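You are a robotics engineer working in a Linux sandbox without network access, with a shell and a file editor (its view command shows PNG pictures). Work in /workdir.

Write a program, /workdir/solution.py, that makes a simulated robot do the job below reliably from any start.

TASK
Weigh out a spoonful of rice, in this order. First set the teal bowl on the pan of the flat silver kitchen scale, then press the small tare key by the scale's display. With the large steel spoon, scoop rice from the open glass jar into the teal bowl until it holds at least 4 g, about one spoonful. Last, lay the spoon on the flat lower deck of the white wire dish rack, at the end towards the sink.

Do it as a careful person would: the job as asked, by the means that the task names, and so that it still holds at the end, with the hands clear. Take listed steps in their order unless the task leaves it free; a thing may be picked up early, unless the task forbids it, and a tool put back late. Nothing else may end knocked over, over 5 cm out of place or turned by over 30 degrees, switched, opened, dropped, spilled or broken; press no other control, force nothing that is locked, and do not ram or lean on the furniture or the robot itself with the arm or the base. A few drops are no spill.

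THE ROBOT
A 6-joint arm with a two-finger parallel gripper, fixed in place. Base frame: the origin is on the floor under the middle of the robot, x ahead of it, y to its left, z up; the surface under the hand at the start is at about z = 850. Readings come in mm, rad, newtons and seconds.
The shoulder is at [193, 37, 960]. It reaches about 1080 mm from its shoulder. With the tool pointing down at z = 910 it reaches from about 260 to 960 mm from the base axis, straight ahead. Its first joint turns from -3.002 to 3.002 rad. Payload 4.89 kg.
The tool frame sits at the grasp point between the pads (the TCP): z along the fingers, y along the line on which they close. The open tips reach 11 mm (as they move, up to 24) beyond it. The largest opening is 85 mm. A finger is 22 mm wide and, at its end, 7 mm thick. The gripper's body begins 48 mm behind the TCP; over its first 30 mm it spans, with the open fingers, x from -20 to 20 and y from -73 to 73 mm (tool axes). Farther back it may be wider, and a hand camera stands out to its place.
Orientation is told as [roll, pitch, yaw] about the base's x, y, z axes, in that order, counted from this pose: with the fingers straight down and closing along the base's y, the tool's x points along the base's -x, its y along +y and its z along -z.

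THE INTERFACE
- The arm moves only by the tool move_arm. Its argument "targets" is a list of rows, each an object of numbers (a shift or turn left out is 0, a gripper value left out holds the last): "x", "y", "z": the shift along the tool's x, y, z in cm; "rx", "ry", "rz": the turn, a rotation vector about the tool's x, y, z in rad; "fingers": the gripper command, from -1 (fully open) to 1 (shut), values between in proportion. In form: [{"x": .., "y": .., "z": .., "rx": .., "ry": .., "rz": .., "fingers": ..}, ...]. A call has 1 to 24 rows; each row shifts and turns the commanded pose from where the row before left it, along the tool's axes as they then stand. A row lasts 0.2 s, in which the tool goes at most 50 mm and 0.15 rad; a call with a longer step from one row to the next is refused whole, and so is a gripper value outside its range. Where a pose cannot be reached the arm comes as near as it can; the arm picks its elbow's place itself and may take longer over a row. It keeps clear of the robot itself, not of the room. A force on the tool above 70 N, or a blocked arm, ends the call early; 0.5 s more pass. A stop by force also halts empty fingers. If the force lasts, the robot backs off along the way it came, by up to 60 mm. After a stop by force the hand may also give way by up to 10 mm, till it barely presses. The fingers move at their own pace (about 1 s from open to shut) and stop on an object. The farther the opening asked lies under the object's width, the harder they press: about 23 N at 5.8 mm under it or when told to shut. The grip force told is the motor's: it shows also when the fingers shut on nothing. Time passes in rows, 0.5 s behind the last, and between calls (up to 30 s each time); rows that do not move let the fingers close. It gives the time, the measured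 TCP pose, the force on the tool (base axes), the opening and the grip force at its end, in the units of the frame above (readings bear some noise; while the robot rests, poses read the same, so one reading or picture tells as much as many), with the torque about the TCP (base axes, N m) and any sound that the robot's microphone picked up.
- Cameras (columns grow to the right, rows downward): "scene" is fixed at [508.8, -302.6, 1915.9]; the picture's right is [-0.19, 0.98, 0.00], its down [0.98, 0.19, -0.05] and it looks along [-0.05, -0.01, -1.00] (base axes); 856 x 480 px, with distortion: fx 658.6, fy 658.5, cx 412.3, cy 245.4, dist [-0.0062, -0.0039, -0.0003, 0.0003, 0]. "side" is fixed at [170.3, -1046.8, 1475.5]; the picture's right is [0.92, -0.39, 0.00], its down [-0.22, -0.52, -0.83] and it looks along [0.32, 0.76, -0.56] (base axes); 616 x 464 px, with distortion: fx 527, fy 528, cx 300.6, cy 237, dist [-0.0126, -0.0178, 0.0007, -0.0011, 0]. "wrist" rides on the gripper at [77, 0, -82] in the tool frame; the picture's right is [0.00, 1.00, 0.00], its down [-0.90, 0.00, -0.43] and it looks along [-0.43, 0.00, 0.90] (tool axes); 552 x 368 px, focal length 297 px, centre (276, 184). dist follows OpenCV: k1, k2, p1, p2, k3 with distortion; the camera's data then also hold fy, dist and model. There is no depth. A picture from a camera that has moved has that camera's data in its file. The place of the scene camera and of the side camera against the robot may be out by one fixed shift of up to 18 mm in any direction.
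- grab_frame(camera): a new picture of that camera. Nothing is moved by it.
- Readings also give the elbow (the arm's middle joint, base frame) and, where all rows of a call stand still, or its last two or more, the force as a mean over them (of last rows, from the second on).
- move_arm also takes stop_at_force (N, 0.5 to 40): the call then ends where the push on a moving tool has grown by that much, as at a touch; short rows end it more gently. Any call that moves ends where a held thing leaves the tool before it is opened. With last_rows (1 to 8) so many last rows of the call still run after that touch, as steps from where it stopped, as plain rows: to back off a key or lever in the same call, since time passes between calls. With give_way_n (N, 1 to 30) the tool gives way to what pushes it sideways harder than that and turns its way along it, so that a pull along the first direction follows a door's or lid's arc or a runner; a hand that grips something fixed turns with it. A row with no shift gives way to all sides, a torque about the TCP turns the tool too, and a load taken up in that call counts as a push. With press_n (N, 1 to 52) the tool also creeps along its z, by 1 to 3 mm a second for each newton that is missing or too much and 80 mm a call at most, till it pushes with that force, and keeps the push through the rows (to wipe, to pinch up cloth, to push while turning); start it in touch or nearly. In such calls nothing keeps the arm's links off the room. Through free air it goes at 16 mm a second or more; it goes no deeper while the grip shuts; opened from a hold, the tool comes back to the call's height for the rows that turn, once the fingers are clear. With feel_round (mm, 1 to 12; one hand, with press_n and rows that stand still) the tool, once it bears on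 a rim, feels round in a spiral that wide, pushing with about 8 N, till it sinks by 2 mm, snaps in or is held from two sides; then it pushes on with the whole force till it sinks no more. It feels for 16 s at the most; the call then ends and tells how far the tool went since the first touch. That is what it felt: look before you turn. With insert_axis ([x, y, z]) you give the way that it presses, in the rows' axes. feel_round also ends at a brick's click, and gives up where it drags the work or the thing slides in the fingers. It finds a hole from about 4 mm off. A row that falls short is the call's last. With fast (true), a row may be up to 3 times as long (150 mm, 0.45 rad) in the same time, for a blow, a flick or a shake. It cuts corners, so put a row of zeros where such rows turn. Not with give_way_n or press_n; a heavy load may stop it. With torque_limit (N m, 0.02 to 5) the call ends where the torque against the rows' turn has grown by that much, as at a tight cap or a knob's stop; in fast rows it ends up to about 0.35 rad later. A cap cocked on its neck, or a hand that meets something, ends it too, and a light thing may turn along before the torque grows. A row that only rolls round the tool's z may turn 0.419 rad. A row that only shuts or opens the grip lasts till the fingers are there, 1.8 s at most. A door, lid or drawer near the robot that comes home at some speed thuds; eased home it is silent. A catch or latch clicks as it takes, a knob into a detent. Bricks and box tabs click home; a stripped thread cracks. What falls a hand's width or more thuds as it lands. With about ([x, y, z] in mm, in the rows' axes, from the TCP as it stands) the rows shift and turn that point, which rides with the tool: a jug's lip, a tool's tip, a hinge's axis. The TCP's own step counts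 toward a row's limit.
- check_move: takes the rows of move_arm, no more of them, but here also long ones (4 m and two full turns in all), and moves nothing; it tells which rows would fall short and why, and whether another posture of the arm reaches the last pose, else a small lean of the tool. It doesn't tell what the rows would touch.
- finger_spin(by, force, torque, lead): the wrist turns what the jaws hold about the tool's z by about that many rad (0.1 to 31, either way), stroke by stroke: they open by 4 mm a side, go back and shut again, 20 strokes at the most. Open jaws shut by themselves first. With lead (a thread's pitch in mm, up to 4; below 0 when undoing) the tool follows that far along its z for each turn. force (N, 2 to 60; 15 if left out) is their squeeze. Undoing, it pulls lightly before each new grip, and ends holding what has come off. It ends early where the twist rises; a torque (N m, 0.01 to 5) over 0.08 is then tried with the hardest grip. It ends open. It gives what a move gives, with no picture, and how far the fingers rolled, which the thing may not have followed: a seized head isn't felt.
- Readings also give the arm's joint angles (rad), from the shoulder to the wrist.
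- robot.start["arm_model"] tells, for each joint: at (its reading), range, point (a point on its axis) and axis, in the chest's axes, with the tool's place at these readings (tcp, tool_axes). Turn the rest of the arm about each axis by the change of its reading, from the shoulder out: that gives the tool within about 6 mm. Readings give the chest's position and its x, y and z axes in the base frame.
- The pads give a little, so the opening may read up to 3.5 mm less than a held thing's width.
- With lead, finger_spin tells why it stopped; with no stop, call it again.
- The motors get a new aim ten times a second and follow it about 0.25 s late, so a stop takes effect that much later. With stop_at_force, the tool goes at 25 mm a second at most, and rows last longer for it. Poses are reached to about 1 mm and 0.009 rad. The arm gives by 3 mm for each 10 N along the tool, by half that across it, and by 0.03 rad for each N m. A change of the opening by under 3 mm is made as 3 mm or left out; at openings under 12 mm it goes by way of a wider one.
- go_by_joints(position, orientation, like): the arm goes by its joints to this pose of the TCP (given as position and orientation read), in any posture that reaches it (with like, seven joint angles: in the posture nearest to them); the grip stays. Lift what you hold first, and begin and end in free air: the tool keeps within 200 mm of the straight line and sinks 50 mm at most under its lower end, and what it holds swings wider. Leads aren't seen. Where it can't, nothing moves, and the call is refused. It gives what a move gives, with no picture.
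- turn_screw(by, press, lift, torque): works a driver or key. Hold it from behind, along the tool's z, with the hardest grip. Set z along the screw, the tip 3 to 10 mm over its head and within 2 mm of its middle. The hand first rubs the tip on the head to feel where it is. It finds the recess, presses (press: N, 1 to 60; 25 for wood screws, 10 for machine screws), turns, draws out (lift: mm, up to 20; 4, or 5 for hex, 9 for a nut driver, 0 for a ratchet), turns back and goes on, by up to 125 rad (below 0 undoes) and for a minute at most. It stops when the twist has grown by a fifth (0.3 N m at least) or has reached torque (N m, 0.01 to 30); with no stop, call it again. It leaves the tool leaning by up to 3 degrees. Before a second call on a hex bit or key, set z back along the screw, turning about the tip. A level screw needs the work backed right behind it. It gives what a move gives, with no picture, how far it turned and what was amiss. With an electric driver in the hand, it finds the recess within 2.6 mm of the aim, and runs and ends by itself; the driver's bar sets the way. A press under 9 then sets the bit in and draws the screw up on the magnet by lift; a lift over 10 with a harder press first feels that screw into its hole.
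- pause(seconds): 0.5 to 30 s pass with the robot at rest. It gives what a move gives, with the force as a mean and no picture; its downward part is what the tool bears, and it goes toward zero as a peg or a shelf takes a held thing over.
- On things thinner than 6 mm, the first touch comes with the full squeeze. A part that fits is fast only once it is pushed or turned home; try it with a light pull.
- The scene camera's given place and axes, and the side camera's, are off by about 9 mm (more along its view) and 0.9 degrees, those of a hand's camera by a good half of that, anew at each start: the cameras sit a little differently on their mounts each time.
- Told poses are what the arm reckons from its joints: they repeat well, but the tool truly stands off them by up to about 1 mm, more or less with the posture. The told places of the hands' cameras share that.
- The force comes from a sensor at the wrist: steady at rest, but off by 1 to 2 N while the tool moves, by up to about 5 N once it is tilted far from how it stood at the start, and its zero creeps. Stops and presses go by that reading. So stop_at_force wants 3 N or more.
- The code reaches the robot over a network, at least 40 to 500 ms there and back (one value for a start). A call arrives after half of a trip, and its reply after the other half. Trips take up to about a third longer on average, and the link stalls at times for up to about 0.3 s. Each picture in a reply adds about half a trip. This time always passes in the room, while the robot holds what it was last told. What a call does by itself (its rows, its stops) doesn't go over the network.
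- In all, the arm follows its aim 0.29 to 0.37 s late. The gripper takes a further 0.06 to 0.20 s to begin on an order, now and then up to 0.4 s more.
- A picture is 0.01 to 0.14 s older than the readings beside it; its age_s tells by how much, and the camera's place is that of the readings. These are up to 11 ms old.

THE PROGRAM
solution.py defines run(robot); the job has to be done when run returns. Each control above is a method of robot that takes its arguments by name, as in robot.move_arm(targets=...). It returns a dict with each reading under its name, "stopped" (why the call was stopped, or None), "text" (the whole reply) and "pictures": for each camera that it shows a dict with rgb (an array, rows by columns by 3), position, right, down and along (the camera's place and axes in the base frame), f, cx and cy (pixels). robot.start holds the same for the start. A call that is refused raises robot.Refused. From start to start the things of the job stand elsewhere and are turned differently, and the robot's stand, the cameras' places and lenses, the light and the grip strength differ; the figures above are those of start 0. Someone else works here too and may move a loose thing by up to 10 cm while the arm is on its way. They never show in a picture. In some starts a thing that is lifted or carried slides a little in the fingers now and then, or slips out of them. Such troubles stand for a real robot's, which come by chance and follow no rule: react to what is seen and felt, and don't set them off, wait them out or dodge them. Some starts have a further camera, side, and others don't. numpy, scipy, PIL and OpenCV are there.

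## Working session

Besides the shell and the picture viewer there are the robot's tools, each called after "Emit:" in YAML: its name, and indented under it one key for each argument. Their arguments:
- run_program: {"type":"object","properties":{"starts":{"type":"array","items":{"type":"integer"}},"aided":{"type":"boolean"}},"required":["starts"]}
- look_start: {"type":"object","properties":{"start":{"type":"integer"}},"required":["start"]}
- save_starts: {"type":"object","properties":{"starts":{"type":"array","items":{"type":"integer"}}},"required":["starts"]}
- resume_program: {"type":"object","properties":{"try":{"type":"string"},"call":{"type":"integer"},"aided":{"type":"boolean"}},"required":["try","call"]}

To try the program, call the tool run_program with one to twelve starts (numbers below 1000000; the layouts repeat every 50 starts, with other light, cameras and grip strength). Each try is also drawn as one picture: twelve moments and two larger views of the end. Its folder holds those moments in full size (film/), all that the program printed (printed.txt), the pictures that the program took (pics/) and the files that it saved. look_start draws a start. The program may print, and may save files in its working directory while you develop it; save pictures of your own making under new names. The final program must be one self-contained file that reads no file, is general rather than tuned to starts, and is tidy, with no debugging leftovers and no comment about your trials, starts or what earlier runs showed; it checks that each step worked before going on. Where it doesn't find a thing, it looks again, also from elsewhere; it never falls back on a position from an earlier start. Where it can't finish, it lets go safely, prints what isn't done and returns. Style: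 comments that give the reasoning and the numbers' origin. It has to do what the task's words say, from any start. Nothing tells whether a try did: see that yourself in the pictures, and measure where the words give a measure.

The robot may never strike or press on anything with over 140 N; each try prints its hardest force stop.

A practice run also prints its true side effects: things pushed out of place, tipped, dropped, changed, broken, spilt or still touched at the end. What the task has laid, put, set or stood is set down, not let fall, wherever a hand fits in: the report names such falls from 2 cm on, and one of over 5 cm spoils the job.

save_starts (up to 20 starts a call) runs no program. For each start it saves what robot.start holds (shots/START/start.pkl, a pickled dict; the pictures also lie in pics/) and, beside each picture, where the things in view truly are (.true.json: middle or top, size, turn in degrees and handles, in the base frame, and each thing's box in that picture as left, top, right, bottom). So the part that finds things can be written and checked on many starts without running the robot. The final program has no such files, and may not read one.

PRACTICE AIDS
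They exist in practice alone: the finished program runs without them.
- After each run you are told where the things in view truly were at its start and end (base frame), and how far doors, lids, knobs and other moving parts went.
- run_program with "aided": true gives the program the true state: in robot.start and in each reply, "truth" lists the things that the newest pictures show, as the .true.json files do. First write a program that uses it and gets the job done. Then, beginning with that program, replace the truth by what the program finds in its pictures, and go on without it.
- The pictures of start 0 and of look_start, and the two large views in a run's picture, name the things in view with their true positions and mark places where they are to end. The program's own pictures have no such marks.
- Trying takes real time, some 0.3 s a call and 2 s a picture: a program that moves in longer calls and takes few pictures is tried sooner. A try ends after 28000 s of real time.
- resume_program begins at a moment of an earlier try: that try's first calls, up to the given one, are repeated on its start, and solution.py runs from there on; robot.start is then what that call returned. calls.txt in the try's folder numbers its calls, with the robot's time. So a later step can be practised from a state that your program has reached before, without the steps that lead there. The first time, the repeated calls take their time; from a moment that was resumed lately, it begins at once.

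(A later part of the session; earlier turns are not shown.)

```bash
cd /workdir/dev; sed -n 1,420p src/d_job.py
```

```text
# ---------------------------------------------------------------- the job

class Job:
    def __init__(self, robot):
        self.robot, self.arm = robot, Arm(robot)
        self.mount, self.view = np.zeros(6), None
        self.scale = Thing('scale', SCALE, 0.3, turns=True)
        self.bowl = Thing('teal bowl', BOWL, 0.25, heights=(0.0, PAN_HEIGHT))
        self.jar = Thing('jar', JAR, 0.25)
        self.lid = Thing('lid', LID, 0.5)
        self.spoon = Thing('spoon', SPOON, 0.3, turns=True, juts=True)
        self.rack = None
        self.held = None                # the bowl or the spoon
        self.bowl_seat = None           # the held bowl's foot and axes, in the tool's frame
        self.taken = self.grip = None   # the grip on the spoon: as it was taken, and as last seen

    # ---- keeping clear

    def load_balls(self, pose, droop):
        """Balls that cover what the hand holds; the spoon also as it would hang if it drooped."""
        if self.held is self.spoon:
            balls = np.array([(x, 0, 3, 7) for x in range(-88, 40, 21)] + [(58, 0, 4, 18), (77, 0, 4, 18)])
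            seats = [seat_of(self.grip._replace(lean=self.grip.lean + more)) for more in (0, droop)]
        else:
            balls = np.array([(*(r * towards(a))[:2], z, 12) for a in np.arange(12) * np.pi / 6
                              for r, z in ((57, 49), (48, 28), (28, 11))])
            seats = [self.bowl_seat]
        return np.vstack([np.c_[pose[:3] + (origin + balls[:, :3] @ axes.T) @ axes_of(pose).T, balls[:, 3]]
                          for origin, axes in seats])

    def gaps(self, balls, ignore=None):
        """Each ball's distance from the furniture and from the things that stand about."""
        gap = np.inf
        for place, boxes in ((self.rack, FURNITURE), (self.scale.place, SCALE_BOX)):
            points = within(place, balls[:, :3])[:, None]
            outside = np.maximum(0, np.maximum(boxes[..., 0] - points, points - boxes[..., 1]))
            gap = np.minimum(gap, np.linalg.norm(outside, axis=2).min(axis=1))
        for thing, radius, height in ((self.jar, JAR_RADIUS, JAR_HEIGHT), (self.lid, 39, 15),
                                      (self.bowl, BOWL_RADIUS, BOWL_HEIGHT + PAN_HEIGHT)):
            if thing.place is not None and thing not in (ignore, self.held):
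                beside = np.hypot(*(balls[:, :2] - thing.place[:2]).T) - radius
                over = balls[:, 2] - COUNTER - height
                gap = np.minimum(gap, np.hypot(np.maximum(beside, 0), np.maximum(over, 0)))
        return gap - balls[:, 3]

    def room(self, poses, opening=None, ignore=None, load=False, droop=0.0):
        """The least room that the arm has at these poses; below 0 also where it can't stand so."""
        least = np.inf
        for pose in poses:
            if not self.arm.posture(pose)[1]:
                return -100.0
            balls = self.arm.balls(pose, self.arm.opening if opening is None else opening)
            x, _, z = within(self.rack, balls[8:, :3]).T                        # fingers may touch the worktop
            over_counter = (np.hypot(np.maximum(COUNTER_EDGE - x, 0), np.maximum(z, 0)) - balls[8:, 3]).min()
            if load and self.held:
                balls = np.vstack([balls, self.load_balls(pose, droop)])
            least = min(least, over_counter + 10, self.gaps(balls, ignore).min())
        return least

    def best_way(self, ways, wanted, droop=0.0):
        """The first of these ways that leaves the room wanted, or as much as its ends allow; else
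        the roomiest. None if all are blocked."""
        start, options = self.arm.pose, []
        for way in ways:
            way = [self.arm.unwound(pose) for pose in way]
            enough = min(wanted, self.room([start, way[-1]], load=True, droop=droop) - 1)
            poses = [p for a, b in zip([start] + way, way) for p in between(a, b, 25, 0.15)]
            room = self.room(poses, load=True, droop=droop)
            if room >= max(enough, -99):
                return way
            options.append((room, way))
        room, way = max(options, key=lambda option: option[0])
        return way if room > 0 else None

    def travel(self, goal, **pace):
        """Go to a pose in free air, by the lowest way that leaves room. False if a load was lost."""
        way = self.best_way(([raised(p, max(0.0, COUNTER + height - p[2])) for p in (self.arm.pose, goal)] + [goal]
                             for height in (0, 150, 200, 240, 280, 330)), 30, droop=0.15)
        if way is None:
            raise Stuck('there is no free way for the arm')
        if self.arm.move(*way, **pace) and np.linalg.norm(self.arm.pose[:3] - goal[:3]) < 10:
            return True
        if self.held and not self.holding():
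            return False
        raise Stuck('the arm was stopped on its way')

    def holding(self):
        """Whether something is still between the shut fingers: rim and handle keep them 4 mm apart."""
        if self.held and self.arm.opening < 1.5:
            self.held = None
        return self.held is not None

    # ---- finding things

    def look(self):
        self.view = View(self.robot.grab_frame(camera='wrist')['pictures']['wrist'], self.arm.opening, self.mount)
        return self.view

    def look_at(self, target, distance=380.0, yaw=0.0, pitch=0.35):
        self.travel(viewing(target, distance, self.rack[2] + yaw, pitch))
        return self.look()

    def sees(self, thing):
        """Whether the last picture shows the thing near its last place, which is then corrected."""
        return thing.spot(self.view, self.rack, reach=120)

    def search(self, thing):
        """Look for a thing over its last place, then all along the worktop."""
        targets = [(at(self.rack, -330, y), yaw) for y, yaw in (
            (200, 0.0), (-20, 0.0), (-220, 0.0), (360, 0.0), (-80, 1.2), (200, 1.2), (60, -1.2))]
        if thing.place is not None:     # aiming past it keeps the fingers out of the line of sight
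            targets.insert(0, (at(thing.place) + 40 * towards(self.rack[2]), 0.0))
        for target, yaw in targets:
            pose = viewing(target, 420 if self.held else 380, self.rack[2] + yaw)
            if self.room([pose], load=True) > 10:
                self.travel(pose)
                if thing.spot(self.look(), self.rack):
                    return
        raise Stuck('the %s is nowhere in sight' % thing.name)

    def survey(self):
        """Find the scale, calibrate the camera from views around it, then find the rest."""
        arm = self.arm
        arm.open_to(85)
        # So close to its base and so high, the hand is clear of the room whichever way it faces.
        first = np.arctan2(arm.pose[1], arm.pose[0])
        for bearing in first + np.array([0, -0.5, -1.0, 0.5, 1.0]):
            arm.move(np.r_[420 * towards(bearing) + (COUNTER + 340) * UP, 0, -0.05, bearing])
            if self.scale.spot(self.look(), slack=3):
                break
        else:
            raise Stuck('the scale is nowhere in sight')
        scale = self.scale.place
        self.rack = np.r_[at(scale, *RACK_FROM_SCALE)[:2], scale[2]]
        # Quarter turns of the hand either way tell a shift of the camera from a tilt.
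        views = [self.look_at(at(scale, x, y), 380, yaw, pitch) for x, y, yaw, pitch in (
            (-40, 100, -1.4, 0.0), (-30, 30, 0, 0.35), (-40, 200, 1.4, 0.1), (-30, 290, 0, 0.35))]
        rack_views = [self.look_at(at(self.rack, -50, y, 70), 430, 0, -0.3) for y in (-60, 60)]
        self.mount = calibrated(views + rack_views)
        for view in views + rack_views:
            view.remount(self.mount)
        for y in (-160, 160, None):
            trials = grid(*(around(*axis) for axis in zip(self.rack, (140, 140, 0.12), (3, 3, 0.02))))
            rack, _, score = fit(rack_views[-2:], RACK, trials, (3, 3, 0.02, 0, 0), 1.5)
            if score > 0.2:
                break
            if y is None:
                raise Stuck('the dish rack is nowhere in sight')
            rack_views.append(self.look_at(at(self.rack, -50, y, 70), 430, 0, -0.3))
        self.rack = np.array(rack[:3], float)
        for thing, order in ((self.scale, (1, 0)), (self.jar, (2, 0, 3, 1)), (self.spoon, (3, 2))):
            if not any(thing.spot(views[k], self.rack) for k in order):
                self.search(thing)
        self.lid.spot(rack_views[1], self.rack)

    def close_in(self, thing, pose_for, hover):
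        """Hover by a thing till a fresh picture shows it where it was thought to be, then give the
        pose for it. None if it has gone or can't be reached."""
        for _ in range(4):
            before, pose = thing.place, pose_for(thing.place)
            if pose is None or not self.travel(hover(pose), step=30 if self.held else 45):
                return None
            self.look()
            if not self.sees(thing):
                return None
            if apart(thing.place, before) < 6:
                return pose_for(thing.place)
        return None

    def unmoved(self, thing):
        """A last look before the fingers shut."""
        before = thing.place
        self.look()
        return self.sees(thing) and apart(thing.place, before) < 7

    # ---- the bowl

    def pinch_pose(self, foot):
        """Pinching the bowl's wall, from the side away from the sink or the nearest that has room.
        The wall flares by 0.3 rad and is 63 mm from the bowl's axis at 53 mm height; the pads lie
        flat on it, so the bowl hangs level."""
        options = []
        for swing in (0, 0.5, -0.5, 1.0, -1.0, 1.5, -1.5, 2.0, -2.0):
            yaw = self.rack[2] + swing
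            pose = pose_with(turned(0.3, 0, yaw) @ FINGERS_DOWN, np.zeros(3),
                             foot + 63 * towards(yaw - np.pi / 2) + 53 * UP)
            options.append((min(25, self.room([pose, backed(pose, 70)], 42, self.bowl)), pose))
        room, pose = max(options, key=lambda option: option[0])
        return pose if room > 3 else None

    def bowl_foot(self, place):
        low, high = SCALE_BOX[0].T
        middle = within(self.scale.place, at(place, height=1))
        return at(place, height=PAN_HEIGHT * np.all((low < middle) & (middle < high)))

    def bowl_on_pan(self):
        return flat_distance(self.bowl.place, self.scale.place) < 25

    def take_bowl(self):
        arm = self.arm
        arm.open_to(42)
        pose = self.close_in(self.bowl, lambda place: self.pinch_pose(self.bowl_foot(place)),
                             lambda pose: backed(pose, 70))
        if pose is None:
            return False
        arm.move(backed(pose, 45))
        if not arm.touch(pose, 5, 5) and self.unmoved(self.bowl):
            arm.shut()
            self.held = self.bowl
            axes = axes_of(arm.pose)
            self.bowl_seat = axes.T @ (self.bowl_foot(self.bowl.place) - arm.pose[:3]), axes.T
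            if self.holding() and arm.move(raised(arm.pose, 30), step=15) and self.holding():
                return True
            self.held = None
            arm.open_to(42)
        arm.move(backed(arm.pose, 80), step=20)
        return False

    def put_bowl(self, foot):
        """Lower the bowl till it stands, and let go. It may have sunk a few mm in the fingers."""
        arm = self.arm
        origin, axes = self.bowl_seat
        tool = axes_of(arm.pose)
        down = pose_with(Rotation.align_vectors([UP], [tool @ axes[:, 2]])[0].as_matrix() @ tool, origin, foot)
        if self.travel(raised(down, 40), step=30) and arm.move(raised(down, 18), step=12):
            arm.touch(raised(down, -10))
            self.bowl.place = np.r_[foot[:2], 0]
        self.held = None
        arm.open_to(36)
        arm.move(backed(arm.pose, 70), step=20)

    def set_bowl(self):
        for _ in range(7):
            if self.holding():          # from a little short of the pan, the display is in view too
                if self.close_in(self.scale, lambda place: self.pinch_pose(at(place, height=PAN_HEIGHT)),
                                 lambda pose: raised(pose, 50) - np.r_[55 * towards(self.rack[2]), 0, 0, 0]) is not None:
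                    self.put_bowl(at(self.scale.place, height=PAN_HEIGHT))
                elif self.holding():
                    self.search(self.scale)
                continue
            self.search(self.bowl)
            self.sees(self.scale)
            if self.bowl_on_pan():
                return
            self.take_bowl()
        raise Stuck('the bowl would not get onto the pan')

    # ---- the scale

    def read_scale(self):
        """Read the display; a held spoon is kept pointing along the worktop, beside the display."""
        for swing in (0, 0.3, -0.3, None, 0, 0.3):
            if swing is None:
                self.search(self.scale)
                continue
            if self.held:
                self.look_at(at(self.scale.place, -45, -15, PAN_HEIGHT), 340, np.pi / 2 + swing, 0.45)
            else:
                self.look_at(at(self.scale.place, -90, 0, PAN_HEIGHT), 230, swing, 0.2)
            grams = read_display(self.view, self.scale.place) if self.sees(self.scale) else None
            if grams is not None:
                return grams
        raise Stuck("the scale's display can't be read")

    def tare(self):
        arm = self.arm
        arm.shut()

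        def on_key(place):
            return pose_with(turned(yaw=place[2]) @ FINGERS_DOWN, TIP * UP, at(place, *KEY_AT, KEY_HEIGHT))

        if self.read_scale() == 0:
            raise Stuck("the scale doesn't show the bowl's weight")
        for force in (8, 12, 20, 30, 40):
            pose = self.close_in(self.scale, on_key, lambda pose: raised(pose, 70))
            if pose is not None:
                arm.move(raised(pose, 8), step=20)
                arm.touch(raised(pose, -4 - 0.3 * force), force, 1)     # the arm gives 0.3 mm a newton
                arm.move(raised(pose, 70), step=20)
            if self.read_scale() == 0:
                return
        raise Stuck("the scale won't go to zero")

    # ---- the spoon

    def handle_pose(self, place, grip):
        """The pose that brings the fingers round the lying spoon for this grip, and the room that it
        leaves. For any firm grip the hand comes leaning, since only then it sees the whole spoon."""
        if grip.firm:
            poses = [lying_pose(SCOOPING_GRIP, place), lying_pose(RACK_GRIP, place)]
        else:                           # a little askew where that keeps the last joint off its stop
            poses = [max((lying_pose(grip, place, swing=swing) for swing in (0, 0.15, -0.15)),
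                         key=lambda pose: self.arm.posture(pose)[1])]
        # The open fingers, 22 by 44 mm, have to pass the worktop's edge or else stand on the worktop.
        corners = [at(place, grip.along + x, y) for x in (-11, 11) for y in (-22, 22)]
        inside = within(self.rack, corners)[:, 0] - COUNTER_EDGE
        if inside.max() > -3 if grip.firm else inside.mean() < 15:
            return poses[0], -100.0
        return poses[0], self.room([raised(pose, height) for pose in poses for height in (0, 40, 80)], 26)

    def take_spoon(self, grip):
        arm = self.arm

        def on_handle(place):
            pose, room = self.handle_pose(place, grip)
            return pose if room > 5 else None

        arm.open_to(26)
        pose = self.close_in(self.spoon, on_handle, lambda pose: raised(pose, 50))
        if pose is None:
            return False
        arm.move(raised(pose, 22 if grip.firm else 10), step=15)
        if grip.firm:
            there = not arm.touch(pose, 4, 4)
        else:                           # the tips feel for the worktop and shut just over it
            there = (arm.touch(raised(pose, -6), 4, 1.5) and abs(arm.pose[2] - pose[2]) < 3
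                     and arm.move(raised(arm.pose, 0.3)))
        if there and self.unmoved(self.spoon):
            if grip.firm:
                arm.move(lying_pose(grip, self.spoon.place), turn=0.1)
            arm.shut()
            self.held, self.taken, self.grip = self.spoon, grip, grip
            if self.holding() and arm.move(raised(arm.pose, 40 if grip.firm else 3), step=10) and self.holding():
                return True
            self.held = None
            arm.open_to(26)
        arm.rise(50)
        return False

    def grip_seen(self):
        """Whether the last picture shows how the spoon sits in the fingers; the grip is corrected."""
        if not self.holding():
            return False
        grip, score = find_in_hand(self.view, self.grip)
        if score > 0.15:                # a spoon in plain view gets 0.23 and more
            self.grip = grip
        return score > 0.15

    def release_spoon(self, place):
        """Let go, or leave a spoon that has already left the fingers."""
        if self.holding():
            self.held, self.spoon.place = None, place
            self.arm.open_to(24)
        self.arm.rise(60)

    def edge_place(self):
        """Where the spoon can lie with 8 mm between the open fingers and the worktop's edge. It
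        points askew, so that the leaning hand passes the robot's own shoulder."""
        options = []
        for y, askew in itertools.product((280, 250, 310, 220, 190), (-0.5, -0.35, -0.65)):
            heading = self.rack[2] + askew
            corner = np.r_[at(self.rack, COUNTER_EDGE - 8, y)[:2], heading]
            place = np.r_[at(corner, -SCOOPING_GRIP.along - 11, -22)[:2], heading]
            beside = self.gaps(np.array([(*at(place, x), 25) for x in (0, 70)])).min()
            options.append((min(self.handle_pose(place, SCOOPING_GRIP)[1], beside, 12), place))
        room, place = max(options, key=lambda option: option[0])
        if room < 8:
            raise Stuck("there is no room for the spoon at the worktop's edge")
        return place

    def slide_spoon(self, place):
        """Skim the spoon to a place, turning it where its middle is well inside the worktop."""
        here, ways = self.spoon.place, []
        y = within(self.rack, at(place))[1]
        for x, along in itertools.product((-390, -415, -360), (0, 60, -60)):
            middle = at(self.rack, x, y + along)[:2]
            turn = (self.arm.unwound(lying_pose(self.grip, np.r_[middle, place[2]])) - self.arm.pose)[5]
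            stops = [np.r_[middle, place[2] - share * turn] for share in np.linspace(0.9, 0, 10)]
            ways += [[lying_pose(self.grip, stop, 3) for stop in first + stops + [place]]
                     for first in ([], [np.r_[here[:2], stops[0][2]]])]
        way = self.best_way(ways, 8)
        if self.arm.move(*way, step=20) if way else self.travel(lying_pose(self.grip, place, 20), step=30):
            self.arm.move(lying_pose(self.grip, place, 0.7), step=10)
        self.release_spoon(place)

    def lay_spoon(self, place, down, hover):
        """Set the firmly held spoon down and let go."""
        arm = self.arm
        if self.travel(raised(down, hover), step=30) and arm.touch(down, 15, 5) and self.holding():
            raise Stuck('something is in the way under the spoon')
        self.release_spoon(place)

    def lay_on_edge(self):
        place = self.edge_place()
        if self.grip.firm:              # the worktop itself pushes a drooping spoon back up, with about 4 N
            grip = Grip(min(self.grip.lean, self.taken.lean), min(self.grip.along, self.taken.along), True)
            self.lay_spoon(place, lying_pose(grip, place, 1), hover=110)
        else:
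            self.slide_spoon(place)

    def hold_spoon(self, grip):
        """Get the spoon into the fingers with this firm grip, from wherever it is."""
        for _ in range(8):
            if self.holding():
                self.lay_on_edge()
            self.look()
            if not self.sees(self.spoon):
                self.search(self.spoon)
                self.sees(self.jar)
            if self.handle_pose(self.spoon.place, grip)[1] <= 5:
                self.take_spoon(max(SLIDING_GRIPS, key=lambda g: min(18, self.handle_pose(self.spoon.place, g)[1])))
            elif self.take_spoon(grip):
                return
        raise Stuck('the spoon would not stay in the fingers')

    # ---- the rice

    def lip_poses(self, vessel, heading, way):
        frame = np.r_[vessel.place[:2], heading]
        return [spoon_pose(self.grip, LIP, at(frame, lip.ahead, lip.left, lip.height), heading, np.radians(lip.dip))
                for lip in itertools.starmap(Lip, way)]

    def come_by(self, vessel, first, way, **pace):
        """Hold the spoon by a vessel till a fresh picture shows both as they were thought to be. Gives
        the heading for the way on: away from the sink, or the nearest that has room. None if the
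        spoon has to be taken anew."""
        for _ in range(5):
            room, heading = max(((min(12, self.room(self.lip_poses(vessel, h, [first] + way), ignore=vessel)), h)
```

```bash
cd /workdir/dev; sed -n 420,540p src/d_job.py; cat src/c_eye.py
```

```text
            room, heading = max(((min(12, self.room(self.lip_poses(vessel, h, [first] + way), ignore=vessel)), h)
                                 for h in self.rack[2] - np.pi / 2 + np.array([0, 0.3, -0.3, 0.6, -0.6, 0.9, 1.2])),
                                key=lambda option: option[0])
            if room < 3:
                raise Stuck('there is no room for the hand by the %s' % vessel.name)
            place, lean = vessel.place, self.grip.lean
            if not self.travel(self.lip_poses(vessel, heading, [first])[0], **pace):
                return None
            self.look()
            seated = self.grip_seen() and abs(self.grip.lean - lean) < 0.04     # 6 mm at the lip
            if not self.sees(vessel):
                self.search(vessel)
            elif seated and apart(vessel.place, place) < 6:
                return heading
            if not self.holding():
                return None
        self.lay_on_edge()
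        return None

    def fit_to_scoop(self):
        """Whether the spoon is held much as it was taken for scooping."""
        return (self.holding() and self.taken == SCOOPING_GRIP and -0.1 < self.grip.lean - self.taken.lean < 0.2
                and abs(self.grip.along - self.taken.along) < 8)

    def scoop(self):
        """Bring up a spoonful. False if that has to be begun anew."""
        arm = self.arm
        way = INTO_JAR + THROUGH_RICE + OUT_OF_JAR
        heading = self.come_by(self.jar, BESIDE_JAR, way, step=30)
        if heading is None or not self.fit_to_scoop():
            return False
        poses = self.lip_poses(self.jar, heading, way)
        # Grains that jam give short peaks of 8 N and more, so only a harder push counts as a hit.
        if (arm.move(poses[0], step=15) and not arm.touch(poses[1], 5, 5)
                and arm.move(*poses[2:-1], step=5, turn=0.05, stop_at_force=20) and arm.move(poses[-1], step=10)):
            return self.holding()
        if self.holding():              # it met the glass: back to the jar's middle and straight up
            origin, axes = seat_of(self.grip)
            lip = arm.pose[:3] + axes_of(arm.pose) @ (origin + axes @ LIP)
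            ahead, _, dip = INTO_JAR[0]
            arm.move(*self.lip_poses(self.jar, heading, [(ahead, max(lip[2] - COUNTER, 90), dip), INTO_JAR[0]]),
                     step=6, turn=0.06)
        return False

    def pour(self):
        heading = self.come_by(self.bowl, POURING[0], POURING, step=15, turn=0.05)
        if heading is not None:
            poses = self.lip_poses(self.bowl, heading, POURING)
            if self.arm.move(*poses, step=12, turn=0.08):
                self.arm.move(raised(poses[-1], 100), step=25)

    def fill_bowl(self):
        """The jar's neck keeps the spoon so steep that it brings up only 1 to 2 g at a time."""
        for _ in range(16):
            if not self.fit_to_scoop():
                self.hold_spoon(SCOOPING_GRIP)
            if self.scoop():
                self.pour()
                if not self.bowl_on_pan():
                    if self.holding():
                        self.lay_on_edge()
                    self.set_bowl()
                grams = self.read_scale()
                print('The scale shows %d g.' % grams)
                if grams >= GRAMS_WANTED:
                    return
        raise Stuck('too little rice came up')

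    # ---- putting away

    def rack_spoon(self):
        """The spoon goes across the wires, so that it can't slip between them. At the release its bowl
        rests on the deck and the finger tips are 4 mm over it. The hand is rolled away from the upper
        tier just so far that fingers and forearm both have 15 mm of room."""
        place = np.r_[at(self.rack, 0, 3)[:2], self.rack[2] - 1.1]
        down = lying_pose(RACK_GRIP, place, DECK_HEIGHT + 19, dip=0.13, roll=0.42)
        if self.room([raised(down, height) for height in (0, 40, 80, 150)], 24) < 5:
            raise Stuck('there is no room for the hand in the rack')
        for _ in range(3):
            self.hold_spoon(RACK_GRIP)
            self.lay_spoon(place, down, hover=150)
            there = handle_on_deck(self.look(), place)
            self.arm.rise(step=20)
            if there:
                return
        raise Stuck('the spoon would not get into the rack')

    def let_go(self):
        """Put down what the hand holds, on the worktop if it can, else on whatever is below."""
        arm = self.arm
        try:
            if self.holding() and self.held is self.spoon:
                self.lay_on_edge()
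            elif self.held:
                self.put_bowl(self.bowl_foot(self.bowl.place))
        except (Stuck, self.robot.Refused):
            arm.touch(raised(arm.pose, COUNTER - arm.pose[2]), 4, 5)
            self.held = None
            arm.open_to(30)
        arm.rise()


def run(robot):
    job = Job(robot)
    steps = [('looking round', job.survey), ('setting the bowl on the scale', job.set_bowl),
             ('taring', job.tare), ('scooping the rice', job.fill_bowl),
             ('laying the spoon in the rack', job.rack_spoon)]
    for done, (_, step) in enumerate(steps):
        try:
            step()
        except (Stuck, robot.Refused) as trouble:
            job.let_go()
            print('Not done: %s (%s).' % (', '.join(name for name, _ in steps[done:]), trouble))
            return
    print('Done.')

# ---------------------------------------------------------------- outlines

# Differences of logarithms don't depend on a camera's gain or colour cast. These weigh the
# logarithms of red, green and blue so that a faint but clear edge comes to about 1.
LIGHT = np.array([1.5, 1.5, 1.5])
WARM = np.array([7.0, 0.0, -7.0])       # wood against steel
GREEN = np.array([-12.0, 24.0, -12.0])  # the display against steel
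TEAL = np.array([-7.0, 7.0, 0.0])       # the bowl's rim against wood and white
YELLOW = np.array([-2.0, 9.0, -7.0])    # the jar's ring against wood and rice
ANY = np.zeros(3)                       # steel mirrors whatever is around it


def outline(corners, count, colour):
    """Evenly spread probes on a line through corners (x, y, z). Each holds its place, the line's
    direction, and the colour that grows towards its left (the inside, going anticlockwise)."""
    corners = np.asarray(corners, float)
    run = np.r_[0, np.cumsum(np.linalg.norm(np.diff(corners, axis=0), axis=1))]
    marks = (np.arange(count) + 0.5) * run[-1] / count
    points, ahead = (np.array([np.interp(m, run, c) for c in corners.T]).T for m in (marks, marks + 0.01))
    return np.c_[points, (ahead - points) / 0.01, np.tile(colour, (count, 1))]


def oval(x, y, z, long, wide, start=0.0, end=2 * np.pi):
    return [(x + long * np.cos(a), y + wide * np.sin(a), z) for a in np.linspace(start, end, 60)]


def oblong(x, y, z, long, wide, corner=0.1):
    corners = [p for k, (i, j) in enumerate(((1, 1), (-1, 1), (-1, -1), (1, -1))) for p in oval(
        x + i * (long - corner), y + j * (wide - corner), z, corner, corner, k * np.pi / 2, (k + 1) * np.pi / 2)]
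    return corners + corners[:1]


def colourless(parts):
    return [np.c_[part[:, :6], 0 * part[:, 6:]] for part in parts]


def ring(height, inner, outer, colour):
    return [outline(oval(0, 0, height, r, r), 48, c) for r, c in ((inner, -colour), (outer, colour))]


def wire(start, end, count, radius):
    (x, y, z), (u, v, w) = start, end
    side = radius * np.array([v - y, x - u, 0]) / np.hypot(u - x, v - y)
    return np.vstack([outline([start + side, end + side], count, 2 * LIGHT),
                      outline([end - side, start - side], count, 2 * LIGHT)])


# The things as they look, part by part; the sizes are those that suit many pictures best.
SCALE = [outline(oblong(-17.6, 0, 16.5, 110.3, 85.5, 20), 60, -WARM),
         outline(oblong(*DISPLAY_AT, 18.6, 12.4, 30), 40, GREEN),
         outline(oval(*KEY_AT, 19, 9, 9), 20, -LIGHT)]
BOWL = ring(57.8, 64.3, 68.5, TEAL)
JAR = ring(132, 34.1, 38.4, YELLOW)
SPOON = [outline(oval(67.2, 0, 7, 28.2, 20.1, -2.9, 2.9), 44, -WARM),
         outline([(39, 4.4, 3), (25, 3.1, 3), (-94.7, 7, 3), (-94.7, 0, 3)], 30, -WARM),
         outline([(-94.7, 0, 3), (-94.7, -7, 3), (25, -3.1, 3), (39, -4.4, 3)], 30, -WARM)]
HANDLE_END = outline([(-94, 4, 3), (-94, -4, 3)], 10, ANY)
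LID = [outline(oval(0, 0, 15, 38, 38), 48, YELLOW)]
RACK = [np.vstack([wire((x, -200, 51), (x, 95, 51), 4, 2.7) for x in 86.4 - 22.7 * np.arange(9)]),    # deck
        np.vstack([wire((-110, y, 48), (60, y, 48), 10, 2.5) for y in (-0.6, -200.5)]),     # its cross wires
        wire((-139.6, -300, 152), (-139.6, 95, 152), 16, 3.2),                              # the rim's front
        wire((-120, 114.7, 152), (190, 114.7, 152), 24, 3.2)]                               # and its side

# The display's digits, from close-up pictures; a character is 1.45 mm square.
DIGITS = np.float32([[' .+#'.find(ink) for ink in row[1:]] for row in '''\
|   .    |        |   ..   |   ..   |        |        |    .   |        |   ..   |   ..   |
| .###+. |  +##.  | +####. | +####. |   .##+ |.###### | .+###. |+######.| +####. | .###+. |
| ##..#+ | +###.  |.##.+## |.#+.+## |   +##+ |.#+.... | +#+.## |.....##.|.#+..## |.##..#+ |
|.#+  +#.|.+ +#.  |.+.  ##.|.+.  +#.|  .#+#+ |.#+     |.#+  .  |    .#+ |+#+  ##.|.#.  +#.|
|.#.  +#.|   +#.  |    .## |    .#+ |  ++.#+ |.#++++  |+#....  |    +#. |.#+ .#+ |.#.  +#.|
|+#.  +#.|   +#.  |   .+#. |  .##+  | ++ .#+ |.#####+ |+#####+ |   .#+  | .###+. |.#+ .+#.|
|+#.  +#.|   +#.  |  .##+  |  .++#+ |.#. .#+ |...  +#.|+#+  +#.|   ##   |.#+..#+ | +#####.|
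|.#.  +#.|   +#.  | .##.   |     +#.|+#+++#+.|     +#+|.#.  +#.|  .#+   |+#.  +#.|  .. +#.|
|.#+  +# |   +#.  |.##.    |++.  +#.|++++###+|.+.  +#.|.#+  +#.|  +#.   |+#.  +#.| ..  +#.|
| +#++#+ | ..##+..|+##++++.|.##++##.|    .#+ |.#+++#+ | +#++## |  +#.   |.#+..##.|.##++#+ |
|  +##+  |.+#####+|+######.| .+##+. |    .#+ | .+##+. |  +##+. |  ++.   | .+##+. | .+##+  |
|        |        |        |        |        |        |        |        |        |        |'''.split('\n')
]).reshape(12, 10, 9)[..., :8].swapaxes(0, 1)


# ---------------------------------------------------------------- seeing

class View:
    """A picture of the wrist camera."""

    def __init__(self, picture, opening, mount):
        self.rgb, self.opening = picture['rgb'], opening
        self.lens = np.array([(picture['f'], 0, picture['cx']), (0, picture['f'], picture['cy']), (0, 0, 1)])
        self.told = np.array(picture['position']), np.array([picture[k] for k in ('right', 'down', 'along')]).T
        self.remount(mount)

    def remount(self, mount):
        """Correct the camera's told place by a shift and a turn along its own axes."""
        self.position = self.told[0] + self.told[1] @ mount[:3]
        self.axes = self.told[1] @ Rotation.from_rotvec(mount[3:]).as_matrix()
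        tool_axes = self.told[1] @ CAMERA_AXES.T
        self.tool = self.told[0] - tool_axes @ CAMERA_AT, tool_axes
        self.blurred = {}
        hidden = np.zeros(self.rgb.shape[:2], np.uint8)
        half = self.opening / 2
        for side in (-1, 1):            # each finger, and the links behind it
            for ends in ([(12, half - 1, half + 9, 26 - half / 4), (14, half - 1, half + 18, -30)],
                         [(20, half + 2, half + 27, -18 - half / 4), (22, half / 2, 78, -55)]):
                corners = [(i * x, side * y, z) for x, *ys, z in ends for y in ys for i in (-1, 1)]
                pixels = self.pixels(self.tool[0] + corners @ tool_axes.T)
                cv2.fillConvexPoly(hidden, cv2.convexHull(pixels.round().astype(np.int32)), 1)
        self.hidden = hidden > 0

    def without_floor(self, rack):
        """The same picture with all beyond the worktop's edge hidden."""
        inwards = np.cross(at(rack, COUNTER_EDGE) - self.position, towards(rack[2] + np.pi / 2))
        a, b, c = inwards @ self.axes @ np.linalg.inv(self.lens)
        rows, columns = np.indices(self.hidden.shape)
        view = copy.copy(self)
        view.hidden, view.blurred = self.hidden | (a * columns + b * rows + c < 0), {}
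        return view

    def pixels(self, points):
        rays = (points - self.position) @ self.axes @ self.lens.T
        return rays[..., :2] / rays[..., 2:]

    def colours(self, blur):
        """The logarithms of the colours, NaN where the hand hides the view."""
        if blur not in self.blurred:
            self.blurred[blur] = cv2.GaussianBlur(np.log(self.rgb.astype(np.float32) + 8), (0, 0), blur)
            self.blurred[blur][self.hidden] = np.nan
        return self.blurred[blur]

    def votes(self, shape, trials, blur, plane):
        """How well each probe of a shape meets its edge, from -1 to 1, for each trial. A trial is
        a place (x, y, heading) in a plane (origin, axes), a height and a slope along the shape."""
        x, y, heading, lift, slope = np.float32(trials).T[..., None]
        cos, sin = np.cos(heading), np.sin(heading)
        matrix = np.float32(self.lens @ self.axes.T @ np.c_[plane[1], plane[0] - self.position])

        def seen(points, whole):
            a, b, c = np.float32(points).T
            spot = cos * a - sin * b + whole * x, sin * a + cos * b + whole * y, c + slope * a + whole * lift
            return np.array([m[0] * spot[0] + m[1] * spot[1] + m[2] * spot[2] + whole * m[3] for m in matrix])

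        rays, along = seen(shape[:, :3], 1), seen(shape[:, 3:6], 0)
        middle = rays[:2] / np.maximum(rays[2], 1)
        along = along[:2] - middle * along[2]
        along *= 1.5 * blur / (np.hypot(*along) + 1e-6)
        across = np.array([along[1], -along[0]])

        def change(way):
            ahead, behind = (cv2.remap(self.colours(blur), *(middle + s * way), cv2.INTER_LINEAR,
                                       borderValue=(np.nan,) * 3) for s in (1, -1))
            return ahead - behind

        if shape[:, 6:].any():
            return bounded(np.einsum('tpc,pc->tp', change(across), np.float32(shape[:, 6:])))
        # With no colour given any edge will do, but not a speckle that changes along it as well.
        edge, speckle = (np.linalg.norm(change(way) @ np.float32([2 * LIGHT, WARM]).T, axis=2)
                         for way in (across, along))
        return (edge - speckle) / (1 + edge + speckle)


def bounded(step):
    return step / (1 + np.abs(step))


WORKTOP = COUNTER * UP, np.eye(3)


def grid(*values):
    """Trials with all combinations of these values; those left out are 0."""
    columns = np.meshgrid(*map(np.float32, values + (0,) * (5 - len(values))), indexing='ij')
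    return np.stack(columns, axis=-1).reshape(-1, 5)


def around(middle, reach, step):
    return middle + np.arange(-reach, reach + step / 2, step)


def fit(views, parts, trials, steps, blur, plane=WORKTOP, doubts=(0, 0, 0, 0, 0)):
    """The trial that suits the pictures best, refined; its mean vote and that of its weakest part."""
    shape = np.vstack(parts)

    def score(trials, blur, probes=shape, share=0.6):
        """Probes out of sight count against a trial only once less than a share is in sight."""
        scores = []
        for first in range(0, len(trials), 2000):
            votes = np.hstack([view.votes(probes, trials[first:first + 2000], blur, plane) for view in views])
            seen = np.isfinite(votes)
            scores.append(np.sum(votes, axis=1, where=seen) / np.maximum(seen.sum(axis=1), share * seen.shape[1]))
        return np.concatenate(scores) - np.square(trials) @ doubts

    if len(trials) > 20000:
        trials = trials[np.argsort(-score(trials, blur, shape[::7]))[:20000]]
    best = trials[np.argsort(-score(trials, blur))[:30]]
    random = np.random.default_rng(0)
    for k in range(14):                 # each of the best climbs by ever smaller steps
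        cloud = best[:, None] + 0.6 * 0.85 ** k * np.multiply(steps, random.normal(size=(len(best), 16, 5)))
        cloud[:, 0] = best
        scores = score(cloud.reshape(-1, 5), blur if k < 4 else 1.0).reshape(len(best), -1)
        best = cloud[np.arange(len(best)), scores.argmax(axis=1)]
    best = best[scores.max(axis=1).argmax()]
    ways = np.diag(steps)[np.nonzero(steps)]
    best += minimize(lambda shift: -score([best + shift @ ways], 1.0)[0], np.zeros(len(ways)), method='Nelder-Mead',
                     options={'initial_simplex': 0.2 * np.eye(len(ways) + 1, len(ways)), 'xatol': 0.01}).x @ ways
    return best, score([best], 1.0)[0], min(score([best], 1.0, part, 0.4)[0] for part in parts)


def calibrated(views):
    """The camera's true seat: the shift and turn that make the rays to the same speck of wood,
    tile or rice from different views meet."""
    specks = []
    for view in views:
        grey = cv2.createCLAHE(3, (6, 4)).apply(cv2.cvtColor(view.rgb, cv2.COLOR_RGB2GRAY))
        free = cv2.erode(np.uint8(~view.hidden), np.ones((31, 31), np.uint8))
        points, looks = cv2.SIFT_create(contrastThreshold=0.02).detectAndCompute(grey, free)
        rays = np.array([(*point.pt, 1) for point in points]) @ np.linalg.inv(view.lens).T
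        specks.append((rays / np.linalg.norm(rays, axis=1)[:, None], looks))
    pairs = [(i, j, specks[i][0][m.queryIdx], specks[j][0][m.trainIdx])
             for i, j in itertools.combinations(range(len(views)), 2)
             for m, runner_up in cv2.BFMatcher().knnMatch(specks[i][1], specks[j][1], k=2)
             if m.distance < 0.8 * runner_up.distance]
    first, second, rays_first, rays_second = map(np.array, zip(*pairs))
    places, axes = (np.array(told) for told in zip(*(view.told for view in views)))

    def misses(mount):
        """By how many pixels the rays of each pair miss each other, and if they meet in the room."""
        true_axes, true_places = axes @ Rotation.from_rotvec(mount[3:]).as_matrix(), places + axes @ mount[:3]
        a = np.einsum('nij,nj->ni', true_axes[first], rays_first)
        b = np.einsum('nij,nj->ni', true_axes[second], rays_second)
        normal, base = np.cross(a, b), true_places[second] - true_places[first]
        square = np.sum(normal ** 2, axis=1)
        depths = np.array([np.sum(np.cross(base, ray) * normal, axis=1) / square for ray in (b, a)])
        miss = np.sum(base * normal, axis=1) / np.sqrt(square) / np.hypot(*depths) * views[0].lens[0, 0]
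        return miss, np.all((100 < depths) & (depths < 2000), axis=0) & (square > 0.003)

    mount = np.zeros(6)
    miss, sound = misses(mount)
    sound &= np.abs(miss) < 12
    usual = np.repeat([10, 0.015], 3)   # about twice the errors that the description gives
    for tolerance in (3, 1, 0.4):
        mount = least_squares(lambda m: np.r_[misses(m)[0][sound], 0.3 * m / usual], mount,
                              loss='cauchy', f_scale=tolerance, x_scale=usual).x
    if np.sum(np.abs(misses(mount)[0][sound]) < 1) < 60:
        raise Stuck('the pictures have too little in common')
    return mount


class Thing:
    """Something loose on the worktop, and the place (x, y, heading) where it was last seen.
    The least score lies between those of the thing itself and of anything else in the room."""

    def __init__(self, name, parts, least_score, turns=False, juts=False, heights=(0.0,)):
        self.name, self.parts, self.least_score = name, parts, least_score
        self.turns, self.juts, self.heights = turns, juts, heights
        self.place = None

    def spot(self, view, rack=None, reach=np.inf, slack=0.0):
        """Find it within some reach of its last place. Slack lets its height be a little off."""
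        if self.juts:                   # over the worktop's edge, steel hardly shows against the grey tiles
            view = view.without_floor(rack)
        blur = 2.5 if self.turns else 1.5
        rows, columns = view.hidden.shape
        pixels = grid(np.arange(-40, columns + 40, 1.7 * blur), np.arange(-40, rows + 40, 1.7 * blur), 1)[:, :3]
        rays = pixels @ np.linalg.inv(view.lens).T @ view.axes.T
        rays = rays[rays[:, 2] < -0.3]
        trials = []
        for height in self.heights:
            depths = (COUNTER + height + self.parts[0][0, 2] - view.position[2]) / rays[:, 2:]
            spots = view.position + depths * rays
            if self.place is not None:
                spots = spots[np.hypot(*(spots[:, :2] - self.place[:2]).T) < reach]
            if rack is not None and not height:     # door handles and the rack's feet look like spoons
                x, y, _ = within(rack, spots).T
                spots = spots[(x > COUNTER_EDGE - 10) & ((x < -170) | (np.abs(y + 100) > 240))]
            trials.append(np.c_[spots[:, :2], np.tile((0, height, 0), (len(spots), 1))])
        trials = np.float32(np.vstack(trials))
        if not len(trials):
            return False
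        if self.turns:
            trials = (trials[:, None] + grid(0, 0, np.arange(64) * np.pi / 32)).reshape(-1, 5)
        step = 1.7 * blur * np.median(depths) / view.lens[0, 0]
        found, mean, weakest = fit([view], self.parts, trials, (step, step, 0.08 * self.turns, slack, 0), blur)
        # Just where it was before, a part may be out of sight, or mirror the wood around it.
        unmoved = self.place is not None and apart(found, self.place) < 5
        if (mean if unmoved else weakest) < self.least_score:
            return False
        self.place = np.array(found[:3], float)
        return True


def find_in_hand(view, grip):
    """The grip as it is now, and a score: the spoon may slide out a little, and pivot between the pads."""
    tcp, tool_axes = view.tool
    origin, axes = (tool_axes @ part for part in seat_of(grip))
    # Going back along the smooth handle, the first edge is its end; later ones lie behind it.
    slides = np.arange(14, -4, -0.25)
    votes = view.votes(HANDLE_END, grid(slides), 1.0, (tcp + origin, axes)).mean(axis=1)
    peaks = (votes[:-1] > 0.25) & (votes[:-1] > votes[1:])
    along = grip.along - (slides[peaks.argmax()] if peaks.any() else 0)
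    on_edge = turned(roll=np.pi / 2)    # this makes the pads' plane that of the trials
    parts = [np.c_[(part[:, :3] - (along, 0, 0)) @ on_edge, part[:, 3:6] @ on_edge, part[:, 6:]]
             for part in colourless([SPOON[0], np.vstack(SPOON[1:])])]
    trials = grid(0, 0, around(0, 0.4, 0.004), (-1, 0, 1))
    found, _, score = fit([view], parts, trials, (0, 0, 0.004, 0.5, 0.005), 1.5,
                          (tcp + origin + grip.along * axes[:, 0], axes @ on_edge), doubts=(0, 0, 0.2, 0.005, 50))
    return grip._replace(lean=grip.lean - float(found[2]), along=along), score


def handle_on_deck(view, place):
    """Whether the spoon's handle lies on the rack's deck near a place. It scores about 0.4, bare wires 0.15."""
    trials = grid(around(0, 15, 5), around(0, 15, 0.7), around(0, 0.2, 0.01))
    deck = at(place, height=DECK_HEIGHT), turned(yaw=place[2])
    return fit([view], colourless(SPOON[1:]), trials, (3, 1, 0.01, 0, 0), 1.5, deck)[1] > 0.23


def read_display(view, scale):
    """The grams shown, or None. The text is centred: digits 11.6 mm apart, then ' g', as wide as
    1.6 digits. Three digits are set 5 % smaller."""
    trials = grid(around(scale[0], 8, 1), around(scale[1], 8, 1), scale[2])
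    scale = fit([view], SCALE[1:], trials, (1, 1, 0.005, 0, 0), 1.5)[0]
    patterns = [cv2.resize(digit, None, fx=3, fy=3, interpolation=cv2.INTER_CUBIC) for digit in DIGITS]
    rows, columns = np.mgrid[-20:20, -15:15] * 1.45 / 3 + 0.24          # with some play all round
    for count, size in ((3, 0.95), (2, 1.0), (1, 1.0)):
        likeness = []
        for k in range(count):
            up, right = 2 - rows, columns + 11.6 * (k + 0.5 - (count + 1.6) / 2)
            cell = at(scale, *DISPLAY_AT, 18.6) + size * np.dstack([up, -right, 0 * up]) @ turned(yaw=scale[2]).T
            ink = -np.float32(cv2.remap(view.rgb[..., 1], np.float32(view.pixels(cell)), None, cv2.INTER_CUBIC))
            likeness.append([cv2.matchTemplate(ink, pattern, cv2.TM_CCOEFF_NORMED).max() for pattern in patterns])
        if np.max(likeness, axis=1).min() > 0.84:
            return int(''.join(map(str, np.argmax(likeness, axis=1))))
    return None
```

```bash
cd /workdir/dev; cat harness.py wrap.py ll.py lip.py pm.py; ls ../runs | tail -30
```

```text
"""Development wrapper: logs every call with the truth and the pictures."""
import pickle,cv2,numpy as np,inspect,time,traceback
class Spy:
    def __init__(s,robot):
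        s.r=robot; s.start=robot.start; s.Refused=robot.Refused; s.log=[]; s.truth={}; s.clicked=False; s.n=0
        s.rec('start',{},robot.start)
    def rec(s,name,kw,r):
        for t in r.get('truth') or []: s.truth[t['name']+(' body' if t['name']=='dish rack' and 'top' not in t else '')]=t
        if r.get('heard') and 'click' in str(r['heard']): s.clicked=True
        tag='/'.join(f.function for f in inspect.stack()[::-1] if f.filename.endswith(('main.py','solution.py','main_019.py','exp_deep.py')) and f.function not in('run','<listcomp>','<lambda>'))
        e={k:v for k,v in r.items() if k not in('pictures','truth','text','arm_model')}
        e.update(n=s.n,name=name,tag=tag,truth={k:v for k,v in s.truth.items() if k in('bowl','spoon','rice jar','kitchen scale pan','dish rack','dish rack body','lid','kitchen scale tare button')},fresh=[t['name'] for t in r.get('truth') or []],rows=len(kw.get('targets',())),opt={k:v for k,v in kw.items() if k!='targets'})
        c=(r.get('pictures') or {}).get('wrist')
        if c is not None and name!='move_arm': e['cam']=dict({k:v for k,v in c.items() if k!='rgb'},png=cv2.imencode('.png',c['rgb'])[1].tobytes())
        s.log.append(e); s.n+=1
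        if r.get('heard') and 'click' not in str(r['heard']): print('HEARD',r['heard'],tag,e['n'])
        if r.get('stopped') and 'stop_at_force' not in kw: print('STOP',e['n'],tag,str(r['stopped'])[:150])
        for k in r:
            if 'leant' in k: print('LEANT',e['n'],tag,k)
    def __getattr__(s,name):
        def f(**kw):
            r=getattr(s.r,name)(**kw); s.rec(name,kw,r); return r
        return f
    def save(s): pickle.dump(s.log,open('log.pkl','wb'))
def go(robot,run):
    s=Spy(robot); t=time.time()
    try: run(s)
    except Exception: print(traceback.format_exc()[-900:])
    s.save(); print('calls',s.n,'pics',sum('cam' in e for e in s.log),'t',s.log[-1].get('time_s'),'real',round(time.time()-t))
def load(f):
    L=pickle.load(open(f,'rb'))
    for e in L:
        if 'cam' in e: e['cam']['rgb']=cv2.imdecode(np.frombuffer(e['cam'].pop('png'),np.uint8),1)
    return L
import sys; sys.path.insert(0,'/workdir/dev')
import main,harness
def run(robot): harness.go(robot,main.run)
import sys,numpy as np,harness,main as M
def show(f,a=0,b=9999,pics=False):
    L=harness.load(f+'/log.pkl'); T=L[-1]['truth']
    rack=np.r_[T['dish rack']['top'][:2],np.radians(T['dish rack']['yaw']+90)]
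    for e in L[a:b]:
        if 'position' not in e:
            if pics: print(e['n'],e['tag'],'PIC')
            continue
        s=e['truth'].get('spoon'); 
        print(e['n'],e['tag'].replace('/move',''),e['time_s'],M.within(rack,e['position']).round(),'o',e['opening'],'F',e['wrist_force'],'S' if e['stopped'] else '', 'spoon',(M.within(rack,s['centre']).round(),round(s['yaw']-np.degrees(rack[2])),s['tilt']) if s else '')
if __name__=='__main__': show(sys.argv[1],int(sys.argv[2]),int(sys.argv[3]),True)
import harness,sys,numpy as np
from main import *
np.set_printoptions(precision=1,suppress=True)
def true_seat(t,P,R,guess):
    c=R.T@(np.array(t['centre'])-P); L=guess+np.linspace(-0.5,0.5,501)
    A=[turned(pitch=-l)@np.diag([1.,-1,-1]) for l in L]
    err=np.array([(np.degrees(np.arccos(np.clip((R@a)[2,2],-1,1)))-t['tilt'])**2/0.3+ 0.03*np.degrees(abs(l-guess))+((a.T@(PAD-c))[2]+3)**2/4 for a,l in zip(A,L)])
    k=err.argmin(); return (c-3*A[k][:,2],A[k]),L[k]
if __name__=='__main__':
  L=harness.load(f'../runs/{sys.argv[1]}/log.pkl'); lean=1
  for e in L[int(sys.argv[2]):int(sys.argv[3])]:
    if 'position' not in e or not 9<e['opening']<14 or 'fill' not in e['tag'] or 'hold_spoon' in e['tag']: continue
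    pose=np.r_[e['position'],e['orientation']]; R=axes_of(pose); t=e['truth']['spoon']
    (o,A),lean=true_seat(t,pose[:3],R,lean); h=A.T@(PAD-o); W=R@A; lip=pose[:3]+R@(o+A@LIP)
    v=e['truth']['bowl' if 'pour' in e['tag'] else 'rice jar']; hd=np.arctan2(W[1,1],W[0,1])-np.pi/2
    print(e['n'],round(e['time_s']),e['tag'].replace('/move','')[10:][-20:],'lip',within(np.r_[v['centre'][:2],hd],lip),'dip %.0f'%np.degrees(np.arctan2(-W[2,0],W[2,2])),'lean %.2f'%lean,'pad',h,'jar',e['truth']['rice jar']['tilt'],(e['stopped'] or '')[:90], '' if 'spoon' in e['fresh'] else 'stale')
import sys,harness,cv2
from mont import mont
def pm(f,sel,out='m1.png',cols=4,scale=0.8):
    L=harness.load(f+'/log.pkl'); ims=[]
    for e in L:
        if 'cam' in e and sel(e):
            im=e['cam']['rgb'][:,:,::-1].copy(); cv2.putText(im,f"{e['n']} {e['tag'][-40:]}",(4,360),0,0.5,(0,255,255),1); ims.append(im)
    mont(ims,cols,out,scale)
if __name__=='__main__':
    a,b=int(sys.argv[2]),int(sys.argv[3]); pm(sys.argv[1],lambda e:a<=e['n']<=b,cols=int(sys.argv[4]),scale=float(sys.argv[5]))
024_start1
024_start10
024_start11
024_start12
024_start13
024_start14
024_start2
024_start3
024_start5
024_start6
024_start7
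025_start5
026_start2
026_start50
026_start55
026_start57
026_start62
026_start64
027_start15
027_start16
027_start17
027_start18
027_start19
027_start51
027_start53
027_start55
027_start56
027_start60
027_start62
027_start63
```

```bash
cd /workdir/dev; python3 ll.py ../runs/027_start16 136 156 | cut -c1-190; python3 lip.py 027_start16 85 152 | tail -12 | cut -c1-200; cat ../runs/027_start16/printed.txt | cut -c1-300
```

```text
136 fill_bowl/hold_spoon/lay_on_edge/lay_spoon/travel 300.2 [-497.  269.  249.] o 12.0 F [-1.5, 0.8, 1.5]  spoon (array([-423.,  229.,  232.]), -29, 11)
137 fill_bowl/hold_spoon/lay_on_edge/lay_spoon/travel 302.2 [-496.  269.  118.] o 12.0 F [-1.0, 0.5, 1.2]  spoon (array([-422.,  228.,  101.]), -29, 11)
138 fill_bowl/hold_spoon/lay_on_edge/lay_spoon/touch 307.5 [-498.  270.    9.] o 12.0 F [-1.4, 0.6, 2.8]  spoon (array([-422.,  230.,    4.]), -28, 1)
139 fill_bowl/hold_spoon/lay_on_edge/lay_spoon/release_spoon/open_to 309.1 [-497.  270.    9.] o 24.0 F [-0.9, 0.2, 2.3]  spoon (array([-422.,  230.,    3.]), -28, 0)
140 fill_bowl/hold_spoon/lay_on_edge/lay_spoon/release_spoon/rise 310.8 [-497.  269.   68.] o 24.0 F [-1.0, 0.5, 1.0]  spoon (array([-422.,  230.,    3.]), -28, 0)
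141 fill_bowl/hold_spoon/look PIC
142 fill_bowl/hold_spoon/take_spoon/open_to 313.4 [-497.  270.   69.] o 26.9 F [-1.2, 0.6, 0.6]  spoon (array([-422.,  230.,    3.]), -28, 0)
143 fill_bowl/hold_spoon/take_spoon/close_in/travel 314.9 [-491.  266.   58.] o 26.9 F [-1.7, 0.8, 1.9]  spoon (array([-422.,  230.,    3.]), -28, 0)
144 fill_bowl/hold_spoon/take_spoon/close_in/look PIC
145 fill_bowl/hold_spoon/take_spoon 317.0 [-490.  266.   31.] o 26.9 F [-1.3, 0.3, 2.1]  spoon (array([-422.,  230.,    3.]), -28, 0)
146 fill_bowl/hold_spoon/take_spoon/touch 319.1 [-491.  266.    8.] o 26.9 F [-0.5, 0.5, 1.7]  spoon (array([-422.,  230.,    3.]), -28, 0)
147 fill_bowl/hold_spoon/take_spoon/unmoved/look PIC
148 fill_bowl/hold_spoon/take_spoon 321.0 [-491.  265.    9.] o 26.9 F [-0.7, 0.7, 1.7]  spoon (array([-422.,  230.,    3.]), -28, 0)
149 fill_bowl/hold_spoon/take_spoon/shut/open_to 322.6 [-491.  265.    9.] o 12.0 F [-0.6, 0.8, 2.0]  spoon (array([-422.,  230.,    3.]), -28, 0)
150 fill_bowl/hold_spoon/take_spoon 324.3 [-491.  265.   49.] o 12.0 F [-1.1, 0.3, 0.5]  spoon (array([-422.,  230.,   43.]), -28, 0)
151 fill_bowl/scoop/come_by/travel 326.1 [-488.  257.  156.] o 0.0 F [-1.2, 0.7, 1.5] S spoon (array([-615.,  222., -779.]), 115, 80)
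152 fill_bowl/hold_spoon/look PIC
153 fill_bowl/hold_spoon/search/travel 332.4 [-374.  230.  275.] o 0.0 F [0.6, 1.0, -0.3]  spoon (array([-812.,  612., -847.]), 115, 0)
154 fill_bowl/hold_spoon/search/look PIC
155 fill_bowl/hold_spoon/search/travel 335.1 [-325.  195.  275.] o 0.0 F [0.6, 0.7, 0.0]  spoon (array([-812.,  612., -847.]), 115, 0)
120 254 pour lip [ -4.5  -1.2 151.7] dip 96 lean 1.19 pad [-67.2   0.3  -2.9] jar 0  
121 257 scale/look_at/travel lip [283.7 -31.5 134.2] dip 42 lean 1.18 pad [-67.5  -0.   -1.8] jar 0  
123 261 scoop/come_by/travel lip [ 46.5 -84.8 196.8] dip 60 lean 1.18 pad [-68.1   0.6  -1.3] jar 0  
125 263 scoop lip [  4.9   0.8 168.7] dip 71 lean 1.18 pad [-68.1  -0.1  -2.2] jar 0  
126 268 scoop/touch lip [ 4.9  0.8 83.7] dip 71 lean 1.18 pad [-67.5   0.6  -1.7] jar 0  
127 273 scoop lip [ 22.5   2.4 118. ] dip 37 lean 1.22 pad [-68.   -0.2  -3.2] jar 0  
128 277 scoop lip [ 23.6   2.8 155.4] dip 6 lean 1.21 pad [-67.4  -0.4  -2.5] jar 0  
129 279 scoop lip [ 24.3   1.2 189.6] dip 6 lean 1.22 pad [-67.9  -0.1  -2.9] jar 0  
130 282 pour/come_by/travel lip [ 13.   -1.3 190.6] dip 6 lean 1.22 pad [-68.2   0.6  -3.4] jar 0  
132 289 pour lip [-5.3 -1.4 51.7] dip 96 lean 1.21 pad [-67.7   0.5  -2. ] jar 0  
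133 291 pour lip [ -2.9  -1.3 147.6] dip 95 lean 1.20 pad [-71.    0.3  -1.4] jar 0  
134 294 scale/look_at/travel lip [282.5 -32.6 131. ] dip 43 lean 1.19 pad [-70.4  -0.1  -1.9] jar 0  
The scale shows 0 g.
The scale shows 2 g.
The scale shows 3 g.
The scale shows 4 g.
HEARD thud fill_bowl/scoop/come_by/travel/move 151
STOP 151 fill_bowl/scoop/come_by/travel/move stopped in row 5: the held thing left the tool; the commanded pose is now the measured one
Not done: scooping the rice, laying the spoon in the rack (the spoon is nowhere in sight).
calls 170 pics 51 t 363.2 real 1593
```

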